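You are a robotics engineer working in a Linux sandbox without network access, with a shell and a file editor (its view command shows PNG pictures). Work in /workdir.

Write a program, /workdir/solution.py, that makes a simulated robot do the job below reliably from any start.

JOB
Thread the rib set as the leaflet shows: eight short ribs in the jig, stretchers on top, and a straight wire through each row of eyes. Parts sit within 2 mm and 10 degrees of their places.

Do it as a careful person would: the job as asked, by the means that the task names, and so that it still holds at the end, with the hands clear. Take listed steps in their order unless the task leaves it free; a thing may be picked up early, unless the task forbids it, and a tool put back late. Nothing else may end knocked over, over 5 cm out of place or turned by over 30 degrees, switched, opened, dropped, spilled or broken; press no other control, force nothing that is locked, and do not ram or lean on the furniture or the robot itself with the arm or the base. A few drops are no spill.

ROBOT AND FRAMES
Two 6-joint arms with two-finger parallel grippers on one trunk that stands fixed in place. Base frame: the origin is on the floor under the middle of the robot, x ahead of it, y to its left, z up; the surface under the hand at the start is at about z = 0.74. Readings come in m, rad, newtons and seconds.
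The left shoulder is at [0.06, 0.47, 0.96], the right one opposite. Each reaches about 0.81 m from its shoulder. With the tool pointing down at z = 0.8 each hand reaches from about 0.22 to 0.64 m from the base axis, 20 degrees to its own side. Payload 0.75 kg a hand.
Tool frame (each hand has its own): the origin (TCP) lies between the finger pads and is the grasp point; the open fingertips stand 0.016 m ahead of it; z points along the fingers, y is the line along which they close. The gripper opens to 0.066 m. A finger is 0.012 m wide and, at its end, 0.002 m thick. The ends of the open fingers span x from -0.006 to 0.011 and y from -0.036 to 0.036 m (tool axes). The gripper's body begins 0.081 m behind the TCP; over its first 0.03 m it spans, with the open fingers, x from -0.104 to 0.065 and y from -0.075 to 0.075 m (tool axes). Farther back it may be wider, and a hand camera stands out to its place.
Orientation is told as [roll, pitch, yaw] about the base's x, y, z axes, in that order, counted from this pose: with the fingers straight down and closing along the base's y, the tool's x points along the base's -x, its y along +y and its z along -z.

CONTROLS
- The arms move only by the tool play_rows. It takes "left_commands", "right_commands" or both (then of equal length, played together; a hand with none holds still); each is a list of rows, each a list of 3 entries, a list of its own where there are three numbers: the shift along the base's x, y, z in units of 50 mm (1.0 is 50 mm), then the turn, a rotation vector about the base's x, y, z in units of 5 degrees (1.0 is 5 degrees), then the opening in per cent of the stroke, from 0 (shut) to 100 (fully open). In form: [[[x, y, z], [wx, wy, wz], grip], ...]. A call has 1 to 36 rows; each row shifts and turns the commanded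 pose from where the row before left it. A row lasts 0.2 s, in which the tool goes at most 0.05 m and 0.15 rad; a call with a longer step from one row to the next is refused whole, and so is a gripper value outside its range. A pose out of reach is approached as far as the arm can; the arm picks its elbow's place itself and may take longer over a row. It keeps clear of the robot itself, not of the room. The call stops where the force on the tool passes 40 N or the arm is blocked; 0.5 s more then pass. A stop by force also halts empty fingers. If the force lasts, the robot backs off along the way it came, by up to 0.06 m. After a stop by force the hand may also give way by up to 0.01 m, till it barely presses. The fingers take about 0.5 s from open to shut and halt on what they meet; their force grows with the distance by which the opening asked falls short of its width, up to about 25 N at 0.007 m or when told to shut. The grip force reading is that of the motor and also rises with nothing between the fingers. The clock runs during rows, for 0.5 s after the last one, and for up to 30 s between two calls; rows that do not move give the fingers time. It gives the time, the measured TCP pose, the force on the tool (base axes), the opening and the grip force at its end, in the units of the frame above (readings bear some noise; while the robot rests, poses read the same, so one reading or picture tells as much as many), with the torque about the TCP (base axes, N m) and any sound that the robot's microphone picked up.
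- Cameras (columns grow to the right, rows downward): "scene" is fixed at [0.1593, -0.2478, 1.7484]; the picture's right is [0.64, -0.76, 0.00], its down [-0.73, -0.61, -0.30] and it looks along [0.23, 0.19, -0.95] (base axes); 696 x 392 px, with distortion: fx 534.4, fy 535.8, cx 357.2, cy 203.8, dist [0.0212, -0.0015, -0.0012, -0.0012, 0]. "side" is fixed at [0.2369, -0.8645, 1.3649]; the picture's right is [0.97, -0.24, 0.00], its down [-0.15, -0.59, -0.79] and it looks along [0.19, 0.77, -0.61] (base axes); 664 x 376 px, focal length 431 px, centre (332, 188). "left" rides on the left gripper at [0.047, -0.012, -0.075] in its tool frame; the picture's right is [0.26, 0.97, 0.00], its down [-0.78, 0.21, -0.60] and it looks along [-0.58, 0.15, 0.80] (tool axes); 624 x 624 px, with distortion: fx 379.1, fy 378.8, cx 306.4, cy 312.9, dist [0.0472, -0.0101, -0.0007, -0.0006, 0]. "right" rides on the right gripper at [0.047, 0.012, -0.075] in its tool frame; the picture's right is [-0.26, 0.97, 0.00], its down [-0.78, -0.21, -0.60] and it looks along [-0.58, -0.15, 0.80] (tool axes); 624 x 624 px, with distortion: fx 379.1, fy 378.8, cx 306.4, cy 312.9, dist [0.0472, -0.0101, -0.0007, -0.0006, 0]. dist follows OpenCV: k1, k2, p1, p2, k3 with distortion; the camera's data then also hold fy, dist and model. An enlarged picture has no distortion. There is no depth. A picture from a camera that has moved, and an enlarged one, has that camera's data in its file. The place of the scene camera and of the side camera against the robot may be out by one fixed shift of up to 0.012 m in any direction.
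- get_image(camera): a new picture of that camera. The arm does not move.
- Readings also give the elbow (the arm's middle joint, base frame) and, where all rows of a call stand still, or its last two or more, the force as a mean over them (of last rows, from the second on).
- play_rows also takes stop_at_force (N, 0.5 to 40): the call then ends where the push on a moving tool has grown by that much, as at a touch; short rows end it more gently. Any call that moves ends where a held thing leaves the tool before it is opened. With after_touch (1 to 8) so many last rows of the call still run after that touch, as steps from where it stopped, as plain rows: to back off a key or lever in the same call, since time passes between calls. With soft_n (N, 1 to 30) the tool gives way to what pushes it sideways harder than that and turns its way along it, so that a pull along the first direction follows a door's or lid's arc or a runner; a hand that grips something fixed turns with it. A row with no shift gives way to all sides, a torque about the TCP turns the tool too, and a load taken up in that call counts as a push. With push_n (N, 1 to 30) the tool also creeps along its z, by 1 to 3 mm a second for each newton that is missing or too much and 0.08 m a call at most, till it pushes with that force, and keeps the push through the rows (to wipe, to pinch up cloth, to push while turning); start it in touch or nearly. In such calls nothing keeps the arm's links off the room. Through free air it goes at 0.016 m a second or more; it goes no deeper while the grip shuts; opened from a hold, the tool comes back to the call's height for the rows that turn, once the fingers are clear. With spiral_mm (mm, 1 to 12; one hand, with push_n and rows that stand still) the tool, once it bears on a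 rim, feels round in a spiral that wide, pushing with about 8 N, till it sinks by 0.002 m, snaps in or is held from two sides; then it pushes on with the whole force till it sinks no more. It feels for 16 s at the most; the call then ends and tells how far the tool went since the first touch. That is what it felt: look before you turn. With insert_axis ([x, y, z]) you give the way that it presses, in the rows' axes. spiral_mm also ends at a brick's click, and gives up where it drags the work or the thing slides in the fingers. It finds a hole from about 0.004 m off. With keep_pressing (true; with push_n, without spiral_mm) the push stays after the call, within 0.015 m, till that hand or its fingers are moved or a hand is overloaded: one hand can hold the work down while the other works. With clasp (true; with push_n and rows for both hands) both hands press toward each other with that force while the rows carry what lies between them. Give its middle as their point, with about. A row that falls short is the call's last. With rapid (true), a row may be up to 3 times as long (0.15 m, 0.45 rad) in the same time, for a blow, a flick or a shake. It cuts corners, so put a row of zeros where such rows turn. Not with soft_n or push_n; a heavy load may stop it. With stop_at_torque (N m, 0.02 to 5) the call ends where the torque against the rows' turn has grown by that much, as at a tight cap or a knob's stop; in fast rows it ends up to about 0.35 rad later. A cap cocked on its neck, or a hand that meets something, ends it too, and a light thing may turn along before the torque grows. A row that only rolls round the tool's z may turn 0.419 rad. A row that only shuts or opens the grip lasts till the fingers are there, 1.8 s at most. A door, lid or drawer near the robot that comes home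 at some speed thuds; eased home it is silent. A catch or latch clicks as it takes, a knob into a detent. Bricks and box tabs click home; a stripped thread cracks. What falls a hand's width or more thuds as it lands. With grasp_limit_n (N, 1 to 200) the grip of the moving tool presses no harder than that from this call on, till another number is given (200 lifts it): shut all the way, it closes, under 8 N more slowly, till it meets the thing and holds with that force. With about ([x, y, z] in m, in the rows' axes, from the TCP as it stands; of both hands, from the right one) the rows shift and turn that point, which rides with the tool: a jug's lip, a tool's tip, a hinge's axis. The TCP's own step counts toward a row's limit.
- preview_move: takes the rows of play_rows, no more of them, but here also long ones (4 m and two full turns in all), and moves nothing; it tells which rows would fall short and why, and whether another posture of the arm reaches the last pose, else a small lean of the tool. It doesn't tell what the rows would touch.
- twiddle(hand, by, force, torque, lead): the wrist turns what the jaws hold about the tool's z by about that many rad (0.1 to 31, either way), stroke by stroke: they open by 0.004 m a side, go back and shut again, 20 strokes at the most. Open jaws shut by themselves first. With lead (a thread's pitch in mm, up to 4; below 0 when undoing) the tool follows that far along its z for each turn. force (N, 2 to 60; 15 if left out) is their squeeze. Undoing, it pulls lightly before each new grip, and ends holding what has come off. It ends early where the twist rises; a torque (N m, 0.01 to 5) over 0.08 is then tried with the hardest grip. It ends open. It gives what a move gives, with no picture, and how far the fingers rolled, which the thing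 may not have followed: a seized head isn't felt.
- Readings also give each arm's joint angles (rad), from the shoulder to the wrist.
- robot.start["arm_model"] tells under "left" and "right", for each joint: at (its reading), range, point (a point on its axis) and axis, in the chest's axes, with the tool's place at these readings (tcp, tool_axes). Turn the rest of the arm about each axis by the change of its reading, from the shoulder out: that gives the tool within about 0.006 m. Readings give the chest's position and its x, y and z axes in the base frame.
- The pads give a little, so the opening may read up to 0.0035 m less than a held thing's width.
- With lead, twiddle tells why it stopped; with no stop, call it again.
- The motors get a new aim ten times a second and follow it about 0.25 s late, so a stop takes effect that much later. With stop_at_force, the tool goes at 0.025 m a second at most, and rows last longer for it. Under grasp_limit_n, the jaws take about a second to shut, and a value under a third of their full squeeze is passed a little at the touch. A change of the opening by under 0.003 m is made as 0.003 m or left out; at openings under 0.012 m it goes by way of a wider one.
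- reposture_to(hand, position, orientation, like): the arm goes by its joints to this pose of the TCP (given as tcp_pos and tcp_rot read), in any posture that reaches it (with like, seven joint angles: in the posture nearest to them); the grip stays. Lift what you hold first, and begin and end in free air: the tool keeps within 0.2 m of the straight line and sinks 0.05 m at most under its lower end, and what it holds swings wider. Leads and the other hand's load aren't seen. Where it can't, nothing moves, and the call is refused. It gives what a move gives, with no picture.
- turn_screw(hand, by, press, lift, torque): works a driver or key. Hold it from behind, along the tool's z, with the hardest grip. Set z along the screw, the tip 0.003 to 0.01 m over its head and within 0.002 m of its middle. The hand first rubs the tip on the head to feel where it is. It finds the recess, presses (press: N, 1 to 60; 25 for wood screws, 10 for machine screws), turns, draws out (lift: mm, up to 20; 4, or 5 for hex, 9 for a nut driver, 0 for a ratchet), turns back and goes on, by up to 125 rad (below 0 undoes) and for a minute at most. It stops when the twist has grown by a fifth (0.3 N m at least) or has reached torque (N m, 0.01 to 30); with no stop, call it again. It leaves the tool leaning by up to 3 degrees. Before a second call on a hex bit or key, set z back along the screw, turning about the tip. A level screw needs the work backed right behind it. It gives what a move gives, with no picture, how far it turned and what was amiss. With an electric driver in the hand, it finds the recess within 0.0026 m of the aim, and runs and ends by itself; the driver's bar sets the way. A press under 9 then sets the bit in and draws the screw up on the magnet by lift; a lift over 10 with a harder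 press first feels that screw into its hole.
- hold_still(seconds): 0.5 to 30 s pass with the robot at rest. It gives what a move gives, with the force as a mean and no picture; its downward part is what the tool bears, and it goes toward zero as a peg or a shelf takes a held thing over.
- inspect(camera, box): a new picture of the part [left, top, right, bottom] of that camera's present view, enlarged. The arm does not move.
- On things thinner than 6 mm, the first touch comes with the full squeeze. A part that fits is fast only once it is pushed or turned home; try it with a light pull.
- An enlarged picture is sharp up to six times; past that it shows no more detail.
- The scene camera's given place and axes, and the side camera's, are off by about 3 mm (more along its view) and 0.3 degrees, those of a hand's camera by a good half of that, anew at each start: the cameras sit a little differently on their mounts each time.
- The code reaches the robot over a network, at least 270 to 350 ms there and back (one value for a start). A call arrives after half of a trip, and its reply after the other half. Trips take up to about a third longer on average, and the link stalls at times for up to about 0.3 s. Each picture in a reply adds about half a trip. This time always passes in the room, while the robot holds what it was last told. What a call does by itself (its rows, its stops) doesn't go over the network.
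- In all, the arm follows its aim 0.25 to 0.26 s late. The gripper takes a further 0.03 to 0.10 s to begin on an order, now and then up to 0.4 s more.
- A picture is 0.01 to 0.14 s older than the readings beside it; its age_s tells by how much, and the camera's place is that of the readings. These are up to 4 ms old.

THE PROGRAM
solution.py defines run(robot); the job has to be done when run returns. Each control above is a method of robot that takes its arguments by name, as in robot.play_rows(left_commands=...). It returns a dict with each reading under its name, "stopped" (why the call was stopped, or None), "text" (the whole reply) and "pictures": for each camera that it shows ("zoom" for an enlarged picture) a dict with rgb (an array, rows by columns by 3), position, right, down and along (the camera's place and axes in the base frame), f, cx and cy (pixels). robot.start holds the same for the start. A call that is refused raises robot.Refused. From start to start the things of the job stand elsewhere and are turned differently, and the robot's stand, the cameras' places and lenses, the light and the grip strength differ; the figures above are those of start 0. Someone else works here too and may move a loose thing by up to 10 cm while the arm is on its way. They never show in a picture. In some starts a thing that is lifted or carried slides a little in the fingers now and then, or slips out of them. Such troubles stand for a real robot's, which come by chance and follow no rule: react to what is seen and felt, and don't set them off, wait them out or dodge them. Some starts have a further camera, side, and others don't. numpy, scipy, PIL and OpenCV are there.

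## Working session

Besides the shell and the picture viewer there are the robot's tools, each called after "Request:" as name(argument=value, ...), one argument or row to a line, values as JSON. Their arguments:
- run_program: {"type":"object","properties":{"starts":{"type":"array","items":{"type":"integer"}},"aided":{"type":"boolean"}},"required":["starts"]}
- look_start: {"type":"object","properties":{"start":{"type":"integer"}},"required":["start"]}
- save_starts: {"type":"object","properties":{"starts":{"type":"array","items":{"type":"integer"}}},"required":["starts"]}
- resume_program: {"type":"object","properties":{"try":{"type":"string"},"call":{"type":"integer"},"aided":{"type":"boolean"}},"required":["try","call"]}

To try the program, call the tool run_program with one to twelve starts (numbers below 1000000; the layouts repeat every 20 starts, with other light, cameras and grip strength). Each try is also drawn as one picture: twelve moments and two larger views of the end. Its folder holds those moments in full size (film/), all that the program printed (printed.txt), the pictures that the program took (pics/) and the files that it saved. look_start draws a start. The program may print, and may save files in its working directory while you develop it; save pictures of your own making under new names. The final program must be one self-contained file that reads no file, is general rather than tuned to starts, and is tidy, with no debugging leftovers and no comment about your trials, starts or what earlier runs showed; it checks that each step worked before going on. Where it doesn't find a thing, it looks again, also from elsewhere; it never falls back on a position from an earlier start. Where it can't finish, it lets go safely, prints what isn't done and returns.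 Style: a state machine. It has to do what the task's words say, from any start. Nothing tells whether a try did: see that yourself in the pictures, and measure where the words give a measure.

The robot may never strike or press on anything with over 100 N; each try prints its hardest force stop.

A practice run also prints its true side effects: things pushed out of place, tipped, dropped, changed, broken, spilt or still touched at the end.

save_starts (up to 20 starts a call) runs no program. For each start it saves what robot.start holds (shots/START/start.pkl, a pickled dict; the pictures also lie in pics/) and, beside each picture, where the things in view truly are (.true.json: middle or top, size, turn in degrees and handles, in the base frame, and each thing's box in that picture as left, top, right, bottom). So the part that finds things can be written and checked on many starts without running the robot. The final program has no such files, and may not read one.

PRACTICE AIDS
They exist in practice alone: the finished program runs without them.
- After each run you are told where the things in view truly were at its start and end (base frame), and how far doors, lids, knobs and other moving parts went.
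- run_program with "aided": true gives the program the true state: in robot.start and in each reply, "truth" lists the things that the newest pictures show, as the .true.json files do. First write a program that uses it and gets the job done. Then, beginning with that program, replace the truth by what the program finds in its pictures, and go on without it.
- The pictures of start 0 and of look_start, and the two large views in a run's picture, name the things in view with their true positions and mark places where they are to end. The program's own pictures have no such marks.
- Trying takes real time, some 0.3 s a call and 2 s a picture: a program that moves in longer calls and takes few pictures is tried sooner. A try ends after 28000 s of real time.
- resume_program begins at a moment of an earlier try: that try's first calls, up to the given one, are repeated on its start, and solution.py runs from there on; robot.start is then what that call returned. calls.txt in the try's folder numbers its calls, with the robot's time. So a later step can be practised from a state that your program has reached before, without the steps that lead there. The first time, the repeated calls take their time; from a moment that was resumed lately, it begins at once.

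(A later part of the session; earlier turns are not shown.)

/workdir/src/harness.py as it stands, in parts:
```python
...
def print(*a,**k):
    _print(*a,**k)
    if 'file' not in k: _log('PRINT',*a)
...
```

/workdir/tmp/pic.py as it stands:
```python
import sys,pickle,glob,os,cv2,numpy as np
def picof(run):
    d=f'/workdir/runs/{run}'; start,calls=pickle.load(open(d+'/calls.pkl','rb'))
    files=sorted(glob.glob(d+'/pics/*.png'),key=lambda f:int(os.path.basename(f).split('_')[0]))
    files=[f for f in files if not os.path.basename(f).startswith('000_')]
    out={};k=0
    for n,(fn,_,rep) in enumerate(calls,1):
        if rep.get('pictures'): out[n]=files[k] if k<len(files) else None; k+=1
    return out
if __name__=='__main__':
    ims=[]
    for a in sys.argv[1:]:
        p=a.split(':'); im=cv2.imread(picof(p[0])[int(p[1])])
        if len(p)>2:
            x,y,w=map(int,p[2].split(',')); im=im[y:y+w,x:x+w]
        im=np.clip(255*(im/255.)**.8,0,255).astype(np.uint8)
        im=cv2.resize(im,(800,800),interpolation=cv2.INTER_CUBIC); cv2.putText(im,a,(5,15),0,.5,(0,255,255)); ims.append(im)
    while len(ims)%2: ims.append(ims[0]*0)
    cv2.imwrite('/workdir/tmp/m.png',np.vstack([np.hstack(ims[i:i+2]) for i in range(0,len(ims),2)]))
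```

Request:
run_program(
  starts=[24,25,26,27,28,29,30,31,32,33,34,35],
  aided=true,
)

```text
start 24: the program ran to its end; ended at 1576 s after 466 calls; force stops 0; side effects: none; picture: runs/012_start24/film.png
truly, at the start (base frame, m): threading jig middle [0.41, -0.065, 0.756], turned -90.0 degrees; short black rib middle [0.407, 0.279, 0.764], turned -90.0 degrees; short black rib middle [0.407, 0.255, 0.764], turned -90.0 degrees; short black rib middle [0.413, 0.231, 0.764], turned 90.0 degrees; short black rib middle [0.407, 0.207, 0.764], turned -90.0 degrees; short black rib middle [0.407, 0.183, 0.764], turned -90.0 degrees; short black rib middle [0.413, 0.159, 0.764], turned 90.0 degrees; short black rib middle [0.407, 0.135, 0.764], turned -90.0 degrees; short black rib middle [0.407, 0.111, 0.764], turned -90.0 degrees; straight wire middle [0.425, -0.336, 0.759], turned -96.0 degrees; straight wire middle [0.389, -0.332, 0.759], turned -96.0 degrees; long rib holder middle [0.41, 0.195, 0.754], turned -90.0 degrees; wire holder middle [0.407, -0.334, 0.75], turned -96.0 degrees; rib set leaflet middle [0.717, -0.17, 0.873], turned -91.0 degrees
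truly, at the end (base frame, m): threading jig middle [0.41, -0.065, 0.756], turned -90.0 degrees; short black rib middle [0.405, 0.28, 0.764], turned -90.0 degrees; short black rib middle [0.405, 0.256, 0.764], turned -90.0 degrees; short black rib middle [0.406, -0.01, 0.765], turned -90.0 degrees; short black rib middle [0.405, 0.208, 0.764], turned -90.0 degrees; short black rib middle [0.406, 0.012, 0.765], turned -90.0 degrees; short black rib middle [0.407, -0.032, 0.765], turned -90.0 degrees; short black rib middle [0.406, -0.054, 0.765], turned -90.0 degrees; short black rib middle [0.407, -0.076, 0.765], turned -90.0 degrees; straight wire middle [0.425, -0.336, 0.759], turned -96.0 degrees; straight wire middle [0.389, -0.332, 0.759], turned -96.0 degrees; wire holder middle [0.407, -0.334, 0.75], turned -96.0 degrees; long rib holder middle [0.409, 0.196, 0.754], turned -90.0 degrees
Setback: the rib is not where it was.
Setback: the rib is not where it was.
Setback: the rib is not where it was.
Setback: the rib is not where it was.
Setback: the rib is not where it was.
Setback: the rib is not where it was.
Setback: the rib is not where it was.
Setback: the rib is not where it was.
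Setback: the rib is not where it was.
Setback: the rib is not where it was.
Setback: the rib is not where it was.
Setback: the rib is not where it was.
Setback: the rib is not where it was.
Setback: the rib is not where it was.
Setback: the rib is not where it was.
Setback: the rib is not where it was.
Setback: the rib is not where it was.
Setback: the rib is not where it was.
Setback: the rib is not where it was.
Setback: the rib is not where it was.
Setback: the rib is not where it was.
Not done: the rib for slot 6 from the left.
Not done: the rib for slot 7 from the left.
Not done: the rib for slot 8 from the left.
Not done: the wire through the top eyes.
Not done: the wire through the stretcher eyes.
calls 466 time 1576.0 real 1714

start 25: the program ran to its end; ended at 1390 s after 417 calls; force stops 0; side effects: none; picture: runs/012_start25/film.png
truly, at the start (base frame, m): threading jig middle [0.46, 0.035, 0.756], turned -90.0 degrees; short black rib middle [0.455, 0.377, 0.764], turned -88.0 degrees; short black rib middle [0.456, 0.353, 0.764], turned -88.0 degrees; short black rib middle [0.463, 0.33, 0.764], turned 92.0 degrees; short black rib middle [0.457, 0.305, 0.764], turned -88.0 degrees; short black rib middle [0.458, 0.281, 0.764], turned -88.0 degrees; short black rib middle [0.465, 0.258, 0.764], turned 92.0 degrees; short black rib middle [0.459, 0.233, 0.764], turned -88.0 degrees; short black rib middle [0.46, 0.209, 0.764], turned -88.0 degrees; straight wire middle [0.466, -0.232, 0.759], turned -76.0 degrees; straight wire middle [0.431, -0.241, 0.759], turned -76.0 degrees; long rib holder middle [0.461, 0.293, 0.754], turned -88.0 degrees; wire holder middle [0.448, -0.236, 0.75], turned -76.0 degrees; red cloth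 middle [0.793, 0.445, 0.761], its own corners [[0.742, 0.551, 0.755], [0.797, 0.482, 0.741], [0.726, 0.297, 0.741], [0.83, 0.497, 0.741]], 27% lying open
truly, at the end (base frame, m): threading jig middle [0.46, 0.035, 0.756], turned -90.0 degrees; short black rib middle [0.456, 0.091, 0.765], turned -90.0 degrees; short black rib middle [0.457, 0.068, 0.765], turned -90.0 degrees; short black rib middle [0.463, 0.329, 0.764], turned 92.0 degrees; short black rib middle [0.457, 0.046, 0.765], turned -90.0 degrees; short black rib middle [0.457, 0.024, 0.765], turned -90.0 degrees; short black rib middle [0.457, 0.113, 0.765], turned -90.0 degrees; short black rib middle [0.457, 0.002, 0.765], turned -90.0 degrees; short black rib middle [0.457, -0.02, 0.765], turned -90.0 degrees; straight wire middle [0.466, -0.232, 0.759], turned -76.0 degrees; straight wire middle [0.431, -0.241, 0.759], turned -76.0 degrees; long rib holder middle [0.461, 0.294, 0.754], turned -88.0 degrees; wire holder middle [0.448, -0.236, 0.75], turned -76.0 degrees; red rosette middle [0.485, -0.775, 0.76], turned -90.0 degrees
Setback: the rib is not seated.
Setback: the rib is not seated.
Setback: no arm can bring a rib to the next slot.
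Setback: no arm can bring a rib to the next slot.
Setback: no arm can bring a rib to the next slot.
Setback: no arm can bring a rib to the next slot.
Setback: no arm can bring a rib to the next slot.
Setback: no arm can bring a rib to the next slot.
Setback: no arm can bring a rib to the next slot.
Setback: no arm can bring a rib to the next slot.
Setback: no arm can bring a rib to the next slot.
Setback: no arm can bring a rib to the next slot.
Setback: no arm can bring a rib to the next slot.
Setback: no arm can bring a rib to the next slot.
Setback: no arm can bring a rib to the next slot.
Setback: no arm can bring a rib to the next slot.
Setback: no arm can bring a rib to the next slot.
Setback: no arm can bring a rib to the next slot.
Setback: no arm can bring a rib to the next slot.
Setback: no arm can bring a rib to the next slot.
Setback: no arm can bring a rib to the next slot.
Not done: the rib for slot 8 from the left.
Not done: the wire through the top eyes.
Not done: the wire through the stretcher eyes.
calls 417 time 1390.0 real 1599

start 26: the program ran to its end; ended at 1720 s after 670 calls; force stops 0; side effects: none; picture: runs/012_start26/film.png
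truly, at the start (base frame, m): threading jig middle [0.46, -0.115, 0.756], turned -90.0 degrees; short black rib middle [0.457, 0.229, 0.764], turned -90.0 degrees; short black rib middle [0.457, 0.205, 0.764], turned -90.0 degrees; short black rib middle [0.463, 0.181, 0.764], turned 90.0 degrees; short black rib middle [0.457, 0.157, 0.764], turned -90.0 degrees; short black rib middle [0.457, 0.133, 0.764], turned -90.0 degrees; short black rib middle [0.463, 0.109, 0.764], turned 90.0 degrees; short black rib middle [0.457, 0.085, 0.764], turned -90.0 degrees; short black rib middle [0.457, 0.061, 0.764], turned -90.0 degrees; straight wire middle [0.457, -0.378, 0.759], turned -92.0 degrees; straight wire middle [0.421, -0.376, 0.759], turned -92.0 degrees; long rib holder middle [0.46, 0.145, 0.754], turned -90.0 degrees; wire holder middle [0.439, -0.377, 0.75], turned -92.0 degrees; rib set leaflet middle [0.78, -0.097, 0.873], turned -92.0 degrees
truly, at the end (base frame, m): threading jig middle [0.46, -0.115, 0.756], turned -90.0 degrees; short black rib middle [0.457, -0.148, 0.765], turned -90.0 degrees; short black rib middle [0.457, -0.126, 0.765], turned -90.0 degrees; short black rib middle [0.456, -0.17, 0.765], turned -90.0 degrees; short black rib middle [0.457, -0.082, 0.765], turned -90.0 degrees; short black rib middle [0.457, -0.038, 0.765], turned -90.0 degrees; short black rib middle [0.457, -0.104, 0.765], turned -90.0 degrees; short black rib middle [0.457, -0.06, 0.765], turned -90.0 degrees; short black rib middle [0.456, -0.192, 0.765], turned -90.0 degrees; straight wire middle [0.595, -0.115, 0.762], turned -90.0 degrees; straight wire middle [0.345, -0.115, 0.767], turned -90.0 degrees; wire holder middle [0.437, -0.377, 0.75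], turned -91.0 degrees; long rib holder middle [0.46, 0.148, 0.754], turned -90.0 degrees
Setback: the wire catches.
Setback: the wire catches.
Setback: the wire catches.
Setback: the wire catches.
calls 670 time 1719.8 real 2207

start 27: the program ran to its end; ended at 1674 s after 651 calls; force stops 0; side effects: none; picture: runs/012_start27/film.png
truly, at the start (base frame, m): threading jig middle [0.46, 0.035, 0.756], turned -90.0 degrees; short black rib middle [0.457, 0.379, 0.764], turned -90.0 degrees; short black rib middle [0.457, 0.355, 0.764], turned -90.0 degrees; short black rib middle [0.463, 0.331, 0.764], turned 90.0 degrees; short black rib middle [0.457, 0.307, 0.764], turned -90.0 degrees; short black rib middle [0.457, 0.283, 0.764], turned -90.0 degrees; short black rib middle [0.463, 0.259, 0.764], turned 90.0 degrees; short black rib middle [0.457, 0.235, 0.764], turned -90.0 degrees; short black rib middle [0.457, 0.211, 0.764], turned -90.0 degrees; straight wire middle [0.483, -0.257, 0.759], turned -87.0 degrees; straight wire middle [0.447, -0.259, 0.759], turned -87.0 degrees; long rib holder middle [0.46, 0.295, 0.754], turned -90.0 degrees; wire holder middle [0.465, -0.258, 0.75], turned -87.0 degrees
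truly, at the end (base frame, m): threading jig middle [0.46, 0.035, 0.756], turned -90.0 degrees; short black rib middle [0.456, 0.068, 0.765], turned -90.0 degrees; short black rib middle [0.457, 0.046, 0.765], turned -90.0 degrees; short black rib middle [0.456, 0.09, 0.765], turned -90.0 degrees; short black rib middle [0.456, 0.024, 0.765], turned -90.0 degrees; short black rib middle [0.457, 0.112, 0.765], turned -90.0 degrees; short black rib middle [0.456, -0.042, 0.765], turned -90.0 degrees; short black rib middle [0.456, 0.002, 0.765], turned -90.0 degrees; short black rib middle [0.456, -0.02, 0.765], turned -90.0 degrees; straight wire middle [0.595, 0.036, 0.762], turned -90.0 degrees; straight wire middle [0.345, 0.036, 0.767], turned -90.0 degrees; long rib holder middle [0.46, 0.297, 0.754], turned -90.0 degrees; wire holder middle [0.462, -0.258, 0.75], turned -86.0 degrees; red rosette middle [0.485, -0.775, 0.76], turned -90.0 degrees
Setback: the jig is not where it was.
Setback: the wire catches.
calls 651 time 1674.1 real 2116

start 28: the program ran to its end; ended at 1670 s after 656 calls; force stops 0; side effects: none; picture: runs/012_start28/film.png
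truly, at the start (base frame, m): threading jig middle [0.479, 0.038, 0.756], turned -102.0 degrees; short black rib middle [0.457, 0.379, 0.764], turned -90.0 degrees; short black rib middle [0.457, 0.355, 0.764], turned -90.0 degrees; short black rib middle [0.463, 0.331, 0.764], turned 90.0 degrees; short black rib middle [0.457, 0.307, 0.764], turned -90.0 degrees; short black rib middle [0.457, 0.283, 0.764], turned -90.0 degrees; short black rib middle [0.463, 0.259, 0.764], turned 90.0 degrees; short black rib middle [0.457, 0.235, 0.764], turned -90.0 degrees; short black rib middle [0.457, 0.211, 0.764], turned -90.0 degrees; straight wire middle [0.519, -0.264, 0.759], turned -68.0 degrees; straight wire middle [0.486, -0.277, 0.759], turned -68.0 degrees; long rib holder middle [0.46, 0.295, 0.754], turned -90.0 degrees; wire holder middle [0.503, -0.27, 0.75], turned -68.0 degrees
truly, at the end (base frame, m): threading jig middle [0.48, 0.04, 0.756], turned -101.0 degrees; short black rib middle [0.478, 0.051, 0.765], turned -101.0 degrees; short black rib middle [0.483, 0.073, 0.765], turned -101.0 degrees; short black rib middle [0.487, 0.094, 0.765], turned -101.0 degrees; short black rib middle [0.474, 0.029, 0.765], turned -101.0 degrees; short black rib middle [0.491, 0.116, 0.765], turned -101.0 degrees; short black rib middle [0.461, -0.035, 0.765], turned -101.0 degrees; short black rib middle [0.47, 0.008, 0.765], turned -101.0 degrees; short black rib middle [0.466, -0.013, 0.765], turned -101.0 degrees; straight wire middle [0.612, 0.014, 0.762], turned -101.0 degrees; straight wire middle [0.367, 0.062, 0.767], turned -101.0 degrees; long rib holder middle [0.46, 0.292, 0.754], turned -89.0 degrees; wire holder middle [0.494, -0.273, 0.75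], turned -67.0 degrees; red rosette middle [0.485, -0.775, 0.76], turned -90.0 degrees
Setback: the wire catches.
Setback: the wire catches.
Setback: the wire catches.
Setback: the wire catches.
Setback: the wire catches.
calls 656 time 1670.0 real 2084

start 29: the program ran to its end; ended at 1659 s after 638 calls; force stops 0; side effects: none; picture: runs/012_start29/film.png
truly, at the start (base frame, m): threading jig middle [0.41, -0.015, 0.756], turned -90.0 degrees; short black rib middle [0.407, 0.329, 0.764], turned -90.0 degrees; short black rib middle [0.407, 0.305, 0.764], turned -90.0 degrees; short black rib middle [0.413, 0.281, 0.764], turned 90.0 degrees; short black rib middle [0.407, 0.257, 0.764], turned -90.0 degrees; short black rib middle [0.407, 0.233, 0.764], turned -90.0 degrees; short black rib middle [0.413, 0.209, 0.764], turned 90.0 degrees; short black rib middle [0.407, 0.185, 0.764], turned -90.0 degrees; short black rib middle [0.407, 0.161, 0.764], turned -90.0 degrees; straight wire middle [0.449, -0.325, 0.759], turned -91.0 degrees; straight wire middle [0.413, -0.324, 0.759], turned -91.0 degrees; long rib holder middle [0.41, 0.245, 0.754], turned -90.0 degrees
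truly, at the end (base frame, m): threading jig middle [0.41, -0.015, 0.756], turned -90.0 degrees; short black rib middle [0.406, 0.062, 0.765], turned -90.0 degrees; short black rib middle [0.407, 0.04, 0.765], turned -90.0 degrees; short black rib middle [0.407, -0.092, 0.765], turned -90.0 degrees; short black rib middle [0.407, -0.004, 0.765], turned -90.0 degrees; short black rib middle [0.406, 0.018, 0.765], turned -90.0 degrees; short black rib middle [0.407, -0.048, 0.765], turned -90.0 degrees; short black rib middle [0.407, -0.026, 0.765], turned -90.0 degrees; short black rib middle [0.407, -0.07, 0.765], turned -90.0 degrees; straight wire middle [0.295, -0.014, 0.767], turned 90.0 degrees; straight wire middle [0.545, -0.016, 0.762], turned 90.0 degrees; wire holder middle [0.426, -0.325, 0.75], turned -93.0 degrees; long rib holder middle [0.41, 0.245, 0.754], turned -90.0 degrees; red rosette middle [0.435, -0.825, 0.76], turned -90.0 degrees
Setback: the rib does not show between the fingers.
Setback: no arm can bring a rib to the next slot.
Setback: the wire catches.
Setback: the wire is not where it was.
calls 638 time 1659.2 real 2239

start 30: the program ran to its end; ended at 1804 s after 527 calls; force stops 0; side effects: none; picture: runs/012_start30/film.png
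truly, at the start (base frame, m): threading jig middle [0.46, -0.015, 0.756], turned -90.0 degrees; short black rib middle [0.457, 0.329, 0.764], turned -90.0 degrees; short black rib middle [0.457, 0.305, 0.764], turned -90.0 degrees; short black rib middle [0.463, 0.281, 0.764], turned 90.0 degrees; short black rib middle [0.457, 0.257, 0.764], turned -90.0 degrees; short black rib middle [0.457, 0.233, 0.764], turned -90.0 degrees; short black rib middle [0.463, 0.209, 0.764], turned 90.0 degrees; short black rib middle [0.457, 0.185, 0.764], turned -90.0 degrees; short black rib middle [0.457, 0.161, 0.764], turned -90.0 degrees; straight wire middle [0.487, -0.334, 0.759], turned -111.0 degrees; straight wire middle [0.453, -0.321, 0.759], turned -111.0 degrees; long rib holder middle [0.46, 0.245, 0.754], turned -90.0 degrees; wire holder middle [0.47, -0.328, 0.75], turned -111.0 degrees
truly, at the end (base frame, m): threading jig middle [0.46, -0.015, 0.756], turned -90.0 degrees; short black rib middle [0.457, 0.329, 0.764], turned -90.0 degrees; short black rib middle [0.457, 0.305, 0.764], turned -90.0 degrees; short black rib middle [0.463, 0.281, 0.764], turned 90.0 degrees; short black rib middle [0.457, 0.257, 0.764], turned -90.0 degrees; short black rib middle [0.457, 0.233, 0.764], turned -90.0 degrees; short black rib middle [0.463, 0.209, 0.764], turned 90.0 degrees; short black rib middle [0.457, 0.185, 0.764], turned -90.0 degrees; short black rib middle [0.457, 0.161, 0.764], turned -90.0 degrees; straight wire middle [0.487, -0.334, 0.759], turned -111.0 degrees; straight wire middle [0.453, -0.321, 0.759], turned -111.0 degrees; wire holder middle [0.47, -0.328, 0.75], turned -111.0 degrees; long rib holder middle [0.46, 0.245, 0.754], turned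 -90.0 degrees
Setback: the jig is not to be found.
Setback: the jig is not to be found.
Setback: the jig is not to be found.
Setback: the jig is not to be found.
Setback: the jig is not to be found.
Setback: the jig is not to be found.
Setback: the jig is not to be found.
Setback: the jig is not to be found.
Setback: the jig is not to be found.
Setback: the jig is not to be found.
Setback: the jig is not to be found.
Setback: the jig is not to be found.
Setback: the jig is not to be found.
Setback: the jig is not to be found.
Setback: the jig is not to be found.
Setback: the jig is not to be found.
Setback: the jig is not to be found.
Setback: the jig is not to be found.
Setback: the jig is not to be found.
Setback: the jig is not to be found.
Setback: the jig is not to be found.
Not done: the rib for slot 1 from the left.
Not done: the rib for slot 2 from the left.
Not done: the rib for slot 3 from the left.
Not done: the rib for slot 4 from the left.
Not done: the rib for slot 5 from the left.
Not done: the rib for slot 6 from the left.
Not done: the rib for slot 7 from the left.
Not done: the rib for slot 8 from the left.
Not done: the wire through the top eyes.
Not done: the wire through the stretcher eyes.
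calls 527 time 1803.3 real 1896

start 31: the program ran to its end; ended at 2009 s after 799 calls; force stops 0; side effects: none; picture: runs/012_start31/film.png
truly, at the start (base frame, m): threading jig middle [0.46, -0.065, 0.756], turned -90.0 degrees; short black rib middle [0.456, 0.279, 0.764], turned -90.0 degrees; short black rib middle [0.457, 0.255, 0.764], turned -90.0 degrees; short black rib middle [0.463, 0.231, 0.764], turned 90.0 degrees; short black rib middle [0.457, 0.207, 0.764], turned -90.0 degrees; short black rib middle [0.457, 0.183, 0.764], turned -90.0 degrees; short black rib middle [0.463, 0.159, 0.764], turned 90.0 degrees; short black rib middle [0.457, 0.135, 0.764], turned -90.0 degrees; short black rib middle [0.457, 0.111, 0.764], turned -90.0 degrees; straight wire middle [0.481, -0.362, 0.759], turned -112.0 degrees; straight wire middle [0.448, -0.349, 0.759], turned -112.0 degrees; long rib holder middle [0.46, 0.195, 0.754], turned -90.0 degrees; wire holder middle [0.465, -0.356, 0.75], turned -112.0 degrees
truly, at the end (base frame, m): threading jig middle [0.46, -0.064, 0.756], turned -90.0 degrees; short black rib middle [0.456, -0.074, 0.765], turned -90.0 degrees; short black rib middle [0.456, -0.118, 0.765], turned -90.0 degrees; short black rib middle [0.456, -0.14, 0.765], turned -90.0 degrees; short black rib middle [0.457, 0.013, 0.765], turned -90.0 degrees; short black rib middle [0.457, -0.053, 0.765], turned -90.0 degrees; short black rib middle [0.457, -0.096, 0.765], turned -90.0 degrees; short black rib middle [0.457, -0.008, 0.765], turned -90.0 degrees; short black rib middle [0.457, -0.031, 0.765], turned -90.0 degrees; straight wire middle [0.345, -0.063, 0.767], turned 90.0 degrees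; straight wire middle [0.595, -0.065, 0.762], turned 90.0 degrees; wire holder middle [0.467, -0.356, 0.75], turned -112.0 degrees; long rib holder middle [0.46, 0.196, 0.754], turned -90.0 degrees
Setback: the rib does not show between the fingers.
Setback: the wire catches.
Setback: the wire catches.
Setback: the wire catches.
Setback: the wire catches.
Setback: the wire catches.
calls 799 time 2008.8 real 2757

start 32: the program ran to its end; ended at 2405 s after 833 calls; force stops 0; side effects: none; picture: runs/012_start32/film.png
truly, at the start (base frame, m): threading jig middle [0.41, -0.115, 0.756], turned -90.0 degrees; short black rib middle [0.411, 0.232, 0.764], turned -88.0 degrees; short black rib middle [0.411, 0.208, 0.764], turned -88.0 degrees; short black rib middle [0.419, 0.184, 0.764], turned 92.0 degrees; short black rib middle [0.413, 0.16, 0.764], turned -88.0 degrees; short black rib middle [0.414, 0.136, 0.764], turned -88.0 degrees; short black rib middle [0.421, 0.112, 0.764], turned 92.0 degrees; short black rib middle [0.415, 0.088, 0.764], turned -88.0 degrees; short black rib middle [0.416, 0.064, 0.764], turned -88.0 degrees; straight wire middle [0.455, -0.405, 0.759], turned -126.0 degrees; straight wire middle [0.426, -0.384, 0.759], turned -126.0 degrees; long rib holder middle [0.417, 0.148, 0.754], turned -88.0 degrees
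truly, at the end (base frame, m): threading jig middle [0.41, -0.115, 0.756], turned -90.0 degrees; short black rib middle [0.406, -0.126, 0.765], turned -90.0 degrees; short black rib middle [0.406, -0.148, 0.765], turned -90.0 degrees; short black rib middle [0.407, -0.06, 0.765], turned -90.0 degrees; short black rib middle [0.406, -0.104, 0.765], turned -90.0 degrees; short black rib middle [0.407, -0.038, 0.765], turned -90.0 degrees; short black rib middle [0.407, -0.082, 0.765], turned -90.0 degrees; short black rib middle [0.406, -0.192, 0.765], turned -90.0 degrees; short black rib middle [0.406, -0.17, 0.765], turned -90.0 degrees; straight wire middle [0.295, -0.19, 0.771], turned 90.0 degrees; straight wire middle [0.545, -0.115, 0.762], turned 90.0 degrees; wire holder middle [0.44, -0.394, 0.75], turned -126.0 degrees; long rib holder middle [0.417, 0.146, 0.754], turned -88.0 degrees
Setback: the wire catches.
Setback: the wire catches.
Setback: the wire has left its groove.
Setback: the wire has left its groove.
Setback: the wire has left its groove.
Setback: the wire has left its groove.
Setback: the wire has left its groove.
Setback: the wire has left its groove.
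Setback: the wire has left its groove.
Setback: the wire has left its groove.
Setback: the wire has left its groove.
Setback: the wire has left its groove.
Setback: the wire has left its groove.
Setback: the wire has left its groove.
Setback: the wire has left its groove.
Setback: the wire has left its groove.
Setback: the wire has left its groove.
Setback: the wire has left its groove.
Setback: the wire has left its groove.
Setback: the wire has left its groove.
Setback: the wire has left its groove.
Not done: the wire through the stretcher eyes.
calls 833 time 2404.5 real 2855

start 33: the program ran to its end; ended at 1408 s after 563 calls; force stops 0; side effects: none; picture: runs/012_start33/film.png
truly, at the start (base frame, m): threading jig middle [0.41, -0.015, 0.756], turned -90.0 degrees; short black rib middle [0.408, 0.325, 0.764], turned -86.0 degrees; short black rib middle [0.409, 0.301, 0.764], turned -86.0 degrees; short black rib middle [0.417, 0.277, 0.764], turned 94.0 degrees; short black rib middle [0.412, 0.253, 0.764], turned -86.0 degrees; short black rib middle [0.414, 0.229, 0.764], turned -86.0 degrees; short black rib middle [0.422, 0.205, 0.764], turned 94.0 degrees; short black rib middle [0.417, 0.181, 0.764], turned -86.0 degrees; short black rib middle [0.418, 0.157, 0.764], turned -86.0 degrees; straight wire middle [0.426, -0.289, 0.759], turned -80.0 degrees; straight wire middle [0.391, -0.295, 0.759], turned -80.0 degrees; long rib holder middle [0.416, 0.241, 0.754], turned -86.0 degrees; wire holder middle [0.409, -0.292, 0.75], turned -80.0 degrees; rib set leaflet middle [0.731, -0.082, 0.873], turned -96.0 degrees
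truly, at the end (base frame, m): threading jig middle [0.41, -0.015, 0.756], turned -90.0 degrees; short black rib middle [0.407, -0.092, 0.765], turned -90.0 degrees; short black rib middle [0.406, 0.062, 0.765], turned -90.0 degrees; short black rib middle [0.407, -0.004, 0.765], turned -90.0 degrees; short black rib middle [0.406, 0.018, 0.765], turned -90.0 degrees; short black rib middle [0.407, -0.026, 0.765], turned -90.0 degrees; short black rib middle [0.407, -0.07, 0.765], turned -90.0 degrees; short black rib middle [0.407, 0.04, 0.765], turned -90.0 degrees; short black rib middle [0.407, -0.048, 0.765], turned -90.0 degrees; straight wire middle [0.545, -0.014, 0.762], turned -90.0 degrees; straight wire middle [0.295, -0.015, 0.767], turned -90.0 degrees; wire holder middle [0.412, -0.291, 0.75], turned -80.0 degrees; long rib holder middle [0.417, 0.242, 0.754], turned -86.0 degrees; red rosette middle [0.435, -0.825, 0.76], turned -90.0 degrees
Setback: the wire catches.
calls 563 time 1408.2 real 1941

start 34: the program ran to its end; ended at 1779 s after 668 calls; force stops 0; side effects: none; picture: runs/012_start34/film.png
truly, at the start (base frame, m): threading jig middle [0.41, -0.115, 0.756], turned -90.0 degrees; short black rib middle [0.407, 0.229, 0.764], turned -90.0 degrees; short black rib middle [0.407, 0.205, 0.764], turned -90.0 degrees; short black rib middle [0.413, 0.181, 0.764], turned 90.0 degrees; short black rib middle [0.407, 0.157, 0.764], turned -90.0 degrees; short black rib middle [0.407, 0.133, 0.764], turned -90.0 degrees; short black rib middle [0.413, 0.109, 0.764], turned 90.0 degrees; short black rib middle [0.407, 0.085, 0.764], turned -90.0 degrees; short black rib middle [0.407, 0.061, 0.764],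 turned -90.0 degrees; straight wire middle [0.471, -0.403, 0.759], turned -80.0 degrees; straight wire middle [0.436, -0.409, 0.759], turned -80.0 degrees; long rib holder middle [0.41, 0.145, 0.754], turned -90.0 degrees; wire holder middle [0.453, -0.406, 0.75], turned -80.0 degrees; rib set leaflet middle [0.721, -0.167, 0.873], turned -91.0 degrees
truly, at the end (base frame, m): threading jig middle [0.41, -0.115, 0.756], turned -90.0 degrees; short black rib middle [0.407, -0.148, 0.765], turned -90.0 degrees; short black rib middle [0.407, -0.104, 0.765], turned -90.0 degrees; short black rib middle [0.407, -0.17, 0.765], turned -90.0 degrees; short black rib middle [0.407, -0.126, 0.765], turned -90.0 degrees; short black rib middle [0.407, -0.082, 0.765], turned -90.0 degrees; short black rib middle [0.406, -0.038, 0.765], turned -90.0 degrees; short black rib middle [0.407, -0.06, 0.765], turned -90.0 degrees; short black rib middle [0.407, -0.192, 0.765], turned -90.0 degrees; straight wire middle [0.545, -0.116, 0.762], turned -90.0 degrees; straight wire middle [0.295, -0.115, 0.767], turned -90.0 degrees; wire holder middle [0.453, -0.406, 0.75], turned -81.0 degrees; long rib holder middle [0.41, 0.144, 0.754], turned -90.0 degrees
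Setback: the rib is not seated.
Setback: the rib is not seated.
Setback: the rib is not where it was.
Setback: the wire catches.
calls 668 time 1778.5 real 2308

start 35: the program ran to its end; ended at 1542 s after 571 calls; force stops 0; side effects: none; picture: runs/012_start35/film.png
truly, at the start (base frame, m): threading jig middle [0.46, -0.015, 0.756], turned -90.0 degrees; short black rib middle [0.457, 0.329, 0.764], turned -90.0 degrees; short black rib middle [0.457, 0.305, 0.764], turned -90.0 degrees; short black rib middle [0.463, 0.281, 0.764], turned 90.0 degrees; short black rib middle [0.457, 0.257, 0.764], turned -90.0 degrees; short black rib middle [0.457, 0.233, 0.764], turned -90.0 degrees; short black rib middle [0.463, 0.209, 0.764], turned 90.0 degrees; short black rib middle [0.457, 0.185, 0.764], turned -90.0 degrees; short black rib middle [0.457, 0.161, 0.764], turned -90.0 degrees; straight wire middle [0.486, -0.29, 0.759], turned -92.0 degrees; straight wire middle [0.45, -0.288, 0.759], turned -92.0 degrees; wire holder middle [0.468, -0.289, 0.75], turned -92.0 degrees; long rib holder middle [0.46, 0.245, 0.754], turned -90.0 degrees
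truly, at the end (base frame, m): threading jig middle [0.461, -0.013, 0.756], turned -91.0 degrees; short black rib middle [0.458, 0.042, 0.765], turned -91.0 degrees; short black rib middle [0.458, 0.064, 0.765], turned -91.0 degrees; short black rib middle [0.456, -0.089, 0.765], turned -91.0 degrees; short black rib middle [0.458, 0.02, 0.765], turned -91.0 degrees; short black rib middle [0.457, -0.002, 0.765], turned -91.0 degrees; short black rib middle [0.457, -0.045, 0.765], turned -91.0 degrees; short black rib middle [0.457, -0.023, 0.765], turned -91.0 degrees; short black rib middle [0.457, -0.067, 0.765], turned -91.0 degrees; straight wire middle [0.346, -0.01, 0.767], turned 89.0 degrees; straight wire middle [0.596, -0.014, 0.762], turned 89.0 degrees; wire holder middle [0.459, -0.289, 0.75], turned -94.0 degrees; long rib holder middle [0.46, 0.244, 0.754], turned -90.0 degrees
Setback: no arm can bring a rib to the next slot.
Setback: the wire catches.
Setback: the wire catches.
Setback: the wire catches.
calls 571 time 1542.0 real 1961
```

```bash
cd /workdir && cp -r src tmp/src012 && cp src/main.py tmp/main012.py && cat > tmp/f.py <<'EOF'
import re,sys,glob
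for d in sorted(glob.glob('runs/%s_start*'%sys.argv[1])):
    cur=None
    for l in open(d+'/log.txt'):
        w=l.split()
        if ' EXP ' in l:
            if cur: print(cur)
            cur='%s %4s %s %4s r%s roll%3s:'%(d[-2:],w[0],w[3],w[4],w[6],w[8])
        elif cur and ' TIP ' in l: cur+=' %.0f'%float(w[3])
        elif cur and 'PRINT Setback' in l and len(cur)<120: cur+=' ['+' '.join(w[4:7])+']'
    if cur: print(cur)
EOF
python3 tmp/f.py 012
```

```text
26  281 A  1.5 r0 roll 10: 6 4 2 2 1 [the wire catches.] 1
26  318 B -1.5 r0 roll 10: 1 0 0 0 0 1 0 0 1
26  358 C  1.5 r0 roll 10: 5 3 3 [the wire catches.] 5
26  391 A    0 r0 roll 10: 2 0 0 0 1 0 0 0 0
26  451 A -1.5 r1 roll -5: -0 -0 -0 -0 -0 -0 -0 -0 2 -0
26  492 B -1.5 r1 roll -5: 4 -0 -0 -0 1 1 -0 1 -1
26  529 C -1.5 r1 roll -5: -0 -0 -0 -0 -0 1 -0 -0
26  567 A    0 r1 roll -5: -0 -0 -0 -0 -0 -0 1 -0 -0 [the wire catches.] [the wire catches.]
27  222 C  1.5 r0 roll 25: 1 0 0 1 0 0 0 1
27  257 A  1.5 r0 roll 25: 2 3 2 2 0 2 3 3 5 6
27  297 B  1.5 r0 roll 25: 0 0 0 1 4 4 6 6 4
27  394 A    0 r0 roll 25: 0 0 0 0 0 0 0 0 0
27  493 C -1.5 r1 roll -5: -0 -0 1 -0 -0 -0 -0 2
27  533 A  1.5 r1 roll -5: 4 2 1 3 2 [the wire catches.] 3
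27  568 B  1.5 r1 roll -5: -0 -0 -0 -0 -0 1 -0 -0 2
27  606 A    0 r1 roll -5: -0 -0 -0 -0 -0 -0 -0 -0 1
28  203 A  1.5 r0 roll 15: -4 -6 -12 -15 -15 [the wire catches.] -7
28  240 B -1.5 r0 roll 15: 2 0 0 0 0 0 0 0 2
28  282 C  1.5 r0 roll 15: -5 -6 -5 [the wire catches.] 6
28  315 A    0 r0 roll 15: -3 -5 -11 -13 -15 [the wire catches.] -5
28  350 A    0 r0 roll 15: -3 -5 -12 -15 [the wire catches.] -14
28  388 A    0 r0 roll 15: 0 0 0 0 0 0 0 0 0
28  468 A  1.5 r1 roll-10: -3 -6 -12 -15 -16 [the wire catches.] -9
28  512 B -1.5 r1 roll-10: 4 -0 -0 -0 1 -0 -0 1 2
28  559 C -1.5 r1 roll-10: 2 3 4 2 4 2 2 1
28  606 A    0 r1 roll-10: -0 -0 1 1 1 1 1 1 1
29  233 C  1.5 r0 roll 10: 1 1 0 0 0 0 0 2
29  271 A -1.5 r0 roll 10: 0 0 0 0 0 0 0 0 0 0
29  310 B  1.5 r0 roll 10: 0 0 0 0 0 0 0 0 4
29  348 A    0 r0 roll 10: 0 0 0 0 0 0 0 0 0
29  404 C -1.5 r1 roll-10: -0 -0 -0 1 -0 1 1 1
29  442 A -1.5 r1 roll-10: -0 1 -0 -0 -0 2 1 1 1 1
29  487 B -1.5 r1 roll-10: -0 1 -0 -0 1 -0 1 1 1
29  530 A    0 r1 roll-10: 1 1 1 3 -2 [the wire catches.] 1
29  567 A    0 r1 roll-10: 3 4 4 2 1 1 -0 -0 -0 [the wire is]
31  270 C  1.5 r0 roll 15: -2 -5 -5 [the wire catches.] 1
31  305 B -1.5 r0 roll 15: 0 0 0 0 0 0 0 0 1
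31  344 A  1.5 r0 roll 15: 0 0 0 0 0 0 0 0 0 2
31  385 A    0 r0 roll 15: -1 -5 -10 -15 -15 [the wire catches.] -7
31  421 A    0 r0 roll 15: -2 -5 -11 -14 -13 -15 [the wire catches.] -16
31  456 A    0 r0 roll 15: 0 0 0 0 1 0 1 [the wire catches.] 2
31  522 A    0 r0 roll 15: 0 0 0 0 1 0 0 0 0
31  603 C -1.5 r1 roll -5: -5 -5 -5 [the wire catches.] 1
31  648 B  1.5 r1 roll -5: -0 -0 -0 -0 1 1 1 -0 -0
31  698 A  1.5 r1 roll -5: -0 -0 -0 -0 -0 -0 1 -0 -0 1
31  751 A    0 r1 roll -5: -0 -0 -0 -0 1 1 -0 -0 1
32  279 A  1.5 r0 roll  0: 0 0 0 0 0 1 0 0 0 2
32  320 C  1.5 r0 roll  0: 0 0 0 0 0 0 0 3
32  358 B -1.5 r0 roll  0: -1 -9 -13 -16 [the wire catches.] -11
32  395 A    0 r0 roll  0: -2 -6 -11 -15 -16 [the wire catches.] -13
32  432 A    0 r0 roll  0: 0 0 0 0 0 0 0 0 0
32  485 A  1.5 r1 roll-10: 3 4 4 4 4 4 4 4 5 6
32  524 C  1.5 r1 roll-10: 4 3 4 4 4 4 4 4
32  560 B  1.5 r1 roll-10: 4 4 4 4 4 4 4 4 5
32  597 A    0 r1 roll-10: 4 4 4 4 4 4 4 4 4 [the wire has] [the wire has] [the wire has] [the wire has] [the wire has] [the wire has]
33  227 B  1.5 r0 roll  5: 0 0 3 0 [the wire catches.] 2
33  264 C -1.5 r0 roll  5: 0 0 0 0 0 0 0 2
33  300 A -1.5 r0 roll  5: 0 0 0 0 0 0 0 0 0 3
33  344 A    0 r0 roll  5: 0 0 0 0 0 0 0 0 0
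33  406 B  1.5 r1 roll-10: -0 -0 -0 -0 1 -0 1 -0 1
33  444 C -1.5 r1 roll-10: -0 -0 1 1 -0 -0 1 1
33  481 A  1.5 r1 roll-10: -0 -0 -0 -0 1 -0 -0 -0 -0 1
33  519 A    0 r1 roll-10: -0 -0 -0 -0 -0 -0 -0 1 -0
34  338 B -1.5 r0 roll  0: 0 0 0 0 0 0 0 0 1
34  374 A -1.5 r0 roll  0: 6 [the wire catches.] 5
34  408 C  1.5 r0 roll  0: 3 2 0 0 0 0 0 0
34  445 A    0 r0 roll  0: 0 0 0 0 0 0 0 0 0
34  502 B  1.5 r1 roll-10: -0 -0 -0 1 -0 1 -0 -0 1
34  541 A -1.5 r1 roll-10: -0 -0 -0 -0 1 -0 1 1 1 1
34  580 C  1.5 r1 roll-10: 3 2 3 4 4 3 3 2
34  621 A    0 r1 roll-10: -0 -0 -0 -0 -0 1 -0 -0 -0
35  225 A  1.5 r0 roll 20: -1 -4 -10 -13 -16 -16 [the wire catches.] -17
35  261 B  1.5 r0 roll 20: -2 -9 -12 -13 -16 [the wire catches.] -17
35  302 C  1.5 r0 roll 20: 0 0 0 0 0 0 0 1
35  340 A    0 r0 roll 20: 0 0 0 0 0 0 0 0 0
35  413 A  1.5 r1 roll -5: -3 -6 -13 -16 -18 [the wire catches.] -11
35  448 B -1.5 r1 roll -5: -0 -0 -0 -0 -0 -0 -0 -0 1
35  486 C  1.5 r1 roll -5: 3 1 1 2 4 4 4 3
35  525 A    0 r1 roll -5: -0 -0 -0 -0 -0 1 1 -0 1
```

```bash
cd /workdir && for s in 28 31 32 35; do echo == $s; grep -E "wire_end|EXP|ALONG|fit wire|STATE take_wire" runs/012_start$s/log.txt | awk '/take_wire/{c=1} /EXP/{print; c=0} c&&/wire_end|ALONG/{printf "%s", ($3=="ALONG"? " ["$4" "$5$6"]": " "$1":"$4":"$5)}' | cut -c1-230; done
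```

```text
== 28
 196:1:-2.9 196:1:-24.65 [True [-13.7717.98] 196:1:-2.15 196:1:-18.4 [True [-10.27-17.81] 203  532.1 EXP A 1.5 row 0 roll 15
 232:1:1.35 232:1:0.85 [True [1.11] 232:1:-2.15 232:1:-12.4 [True [-7.27] 240  628.7 EXP B -1.5 row 0 roll 15
 274:1:-6.9 274:1:-13.65 [True [-10.2718.27] 274:1:-2.4 274:1:-13.9 [True [-8.15] 282  740.4 EXP C 1.5 row 0 roll 15
 308:1:-5.65 308:1:-19.4 [True [-12.5218.48] 308:1:-2.65 308:1:-18.4 [True [-10.52-17.84] 315  831.9 EXP A 0 row 0 roll 15
 342:1:-7.15 342:1:-10.15 [True [-8.6417.42] 342:1:-1.4 342:1:-14.65 [True [-8.02] 350  925.5 EXP A 0 row 0 roll 15
 380:1:-4.9 380:1:-1.4 [True [-3.1417.52] 380:1:-1.65 380:1:-1.4 [True [-1.52] 388 1022.0 EXP A 0 row 0 roll 15
 458:1:-16.65 458:1:-0.4 [True [-8.52] 468 1219.2 EXP A 1.5 row 1 roll -10
 501:1:10.6 501:1:9.6 [True [10.1] 512 1325.2 EXP B -1.5 row 1 roll -10
 548:1:9.35 548:1:8.35 [True [8.85] 559 1442.9 EXP C -1.5 row 1 roll -10
 595:1:6.85 595:1:5.85 [True [6.36] 606 1561.5 EXP A 0 row 1 roll -10
== 31
 261:1:0.35 261:1:-27.4 [True [-13.5217.84] 261:1:None 261:-1:-18.15 261:1:-23.65 [True [-2.75] 270  668.7 EXP C 1.5 row 0 roll 15
 297:1:0.09999999999999998 297:1:0.85 [True [0.48] 297:1:None 297:-1:-21.9 297:1:-18.4 [True [1.75] 305  759.4 EXP B -1.5 row 0 roll 15
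 335:1:-0.9 335:1:-0.4 [True [-0.6518.34] 335:1:-0.9 335:1:-16.9 [True [-8.9] 344  865.3 EXP A 1.5 row 0 roll 15
 376:1:-2.4 376:1:-16.4 [True [-9.417.5] 376:1:-1.4 376:1:-0.4 [True [-0.89] 385  973.2 EXP A 0 row 0 roll 15
 412:1:-1.15 412:1:-19.4 [True [-10.2717.64] 412:1:-1.4 412:1:0.09999999999999998 [True [-0.65] 421 1066.2 EXP A 0 row 0 roll 15
 449:1:5.85 449:1:5.35 [True [5.6] 449:1:-0.9 449:1:0.09999999999999998 [True [-0.39] 456 1160.0 EXP A 0 row 0 roll 15
 513:1:7.85 513:1:7.1 [True [7.48] 513:1:-0.9 513:1:-0.4 [True [-0.64] 522 1329.5 EXP A 0 row 0 roll 15
 593:1:-6.9 593:1:-12.4 [True [-9.65] 603 1549.9 EXP C -1.5 row 1 roll -5
 633:1:5.6 633:1:5.6 [True [5.6] 648 1655.2 EXP B 1.5 row 1 roll -5
 683:1:6.6 683:1:6.35 [True [6.48] 698 1774.7 EXP A 1.5 row 1 roll -5
 736:1:6.35 736:1:5.1 [True [5.73] 751 1898.1 EXP A 0 row 1 roll -5
== 32
 272:1:0.6 272:1:None 272:-1:-1.15 [True [0.88] 272:1:None 272:-1:None 272:1:-0.15000000000000002 [True [-0.14] 279  705.2 EXP A 1.5 row 0 roll 0
 313:1:-5.4 313:1:-8.4 [True [-6.8919.63] 313:1:None 313:-1:None 313:1:-0.9 [True [-0.9] 320  824.7 EXP C 1.5 row 0 roll 0
 351:1:-6.15 351:1:-19.65 [True [-12.8719.77] 351:1:None 351:-1:-22.65 351:1:0.35 [True [11.5] 358  931.3 EXP B -1.5 row 0 roll 0
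 385:1:-22.65 385:1:None 385:-1:2.85 [True [-12.7419.66] 385:1:None 385:-1:None 385:1:0.35 [True [0.36] 395 1027.5 EXP A 0 row 0 roll 0
 425:1:-7.4 425:1:-4.4 [True [-5.8820.21] 425:1:None 425:-1:None 425:1:0.35 [True [0.35] 432 1123.9 EXP A 0 row 0 roll 0
 478:1:-6.65 478:1:None 478:-1:-23.4 [True [8.37] 485 1254.8 EXP A 1.5 row 1 roll -10
 516:1:None 516:-1:-25.65 516:1:1.1 [True [13.38] 524 1361.7 EXP C 1.5 row 1 roll -10
 553:1:None 553:-1:-26.15 553:1:1.6 [True [13.88] 560 1464.4 EXP B 1.5 row 1 roll -10
 590:1:None 590:-1:-27.65 590:1:1.6 [True [14.63] 597 1577.9 EXP A 0 row 1 roll -10
== 35
 217:1:-0.4 217:1:-22.4 [True [-11.417.84] 217:1:-26.65 217:1:-17.65 [True [-22.15-18.04] 225  596.5 EXP A 1.5 row 0 roll 20
 254:1:-1.4 254:1:-19.9 [True [-10.6518.09] 254:1:None 254:-1:-18.15 254:1:-1.4 [True [8.38] 261  700.4 EXP B 1.5 row 0 roll 20
 295:1:-1.9 295:1:None 295:-1:-12.9 [True [5.5] 295:1:-0.65 295:1:-19.4 [True [-10.03-17.38] 302  811.0 EXP C 1.5 row 0 roll 20
 333:1:-2.65 333:1:-12.15 [True [-7.3919.4] 333:1:None 333:-1:None 333:1:-8.4 [True [-8.4] 340  923.1 EXP A 0 row 0 roll 20
 406:1:-17.4 406:1:-0.9 [True [-9.15] 413 1111.5 EXP A 1.5 row 1 roll -5
 441:1:1.6 441:1:2.1 [True [1.85] 448 1210.5 EXP B -1.5 row 1 roll -5
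 479:1:3.1 479:1:3.35 [True [3.23] 486 1322.2 EXP C 1.5 row 1 roll -5
 518:1:2.6 518:1:2.85 [True [2.73] 525 1435.0 EXP A 0 row 1 roll -5
```

```bash
cd /workdir && grep -B12 "196 .*wire_end" runs/012_start28/log.txt | grep -E "fit 1|sight" | head -4; python3 tmp/pic.py 012_start28:194 012_start28:196 012_start32:476 012_start32:478
```

```text
 194  510.7   fit 11 n 249 share 0.86 weak 0.72 [-4.08 -12.63 0.79 |-0.2 3.3 -15.5] sd [0.09 0.08 0.15 |2.9 2.3 1.0]
 194  510.7   sight wire holder ok
 196  519.4   fit 11 n 220 share 0.91 weak 0.77 [-2.94 1.93 0.12 |-5.9 9.0 8.1] sd [0.10 0.10 0.19 |3.2 2.8 1.3]
 196  519.4   sight wire holder ok
```

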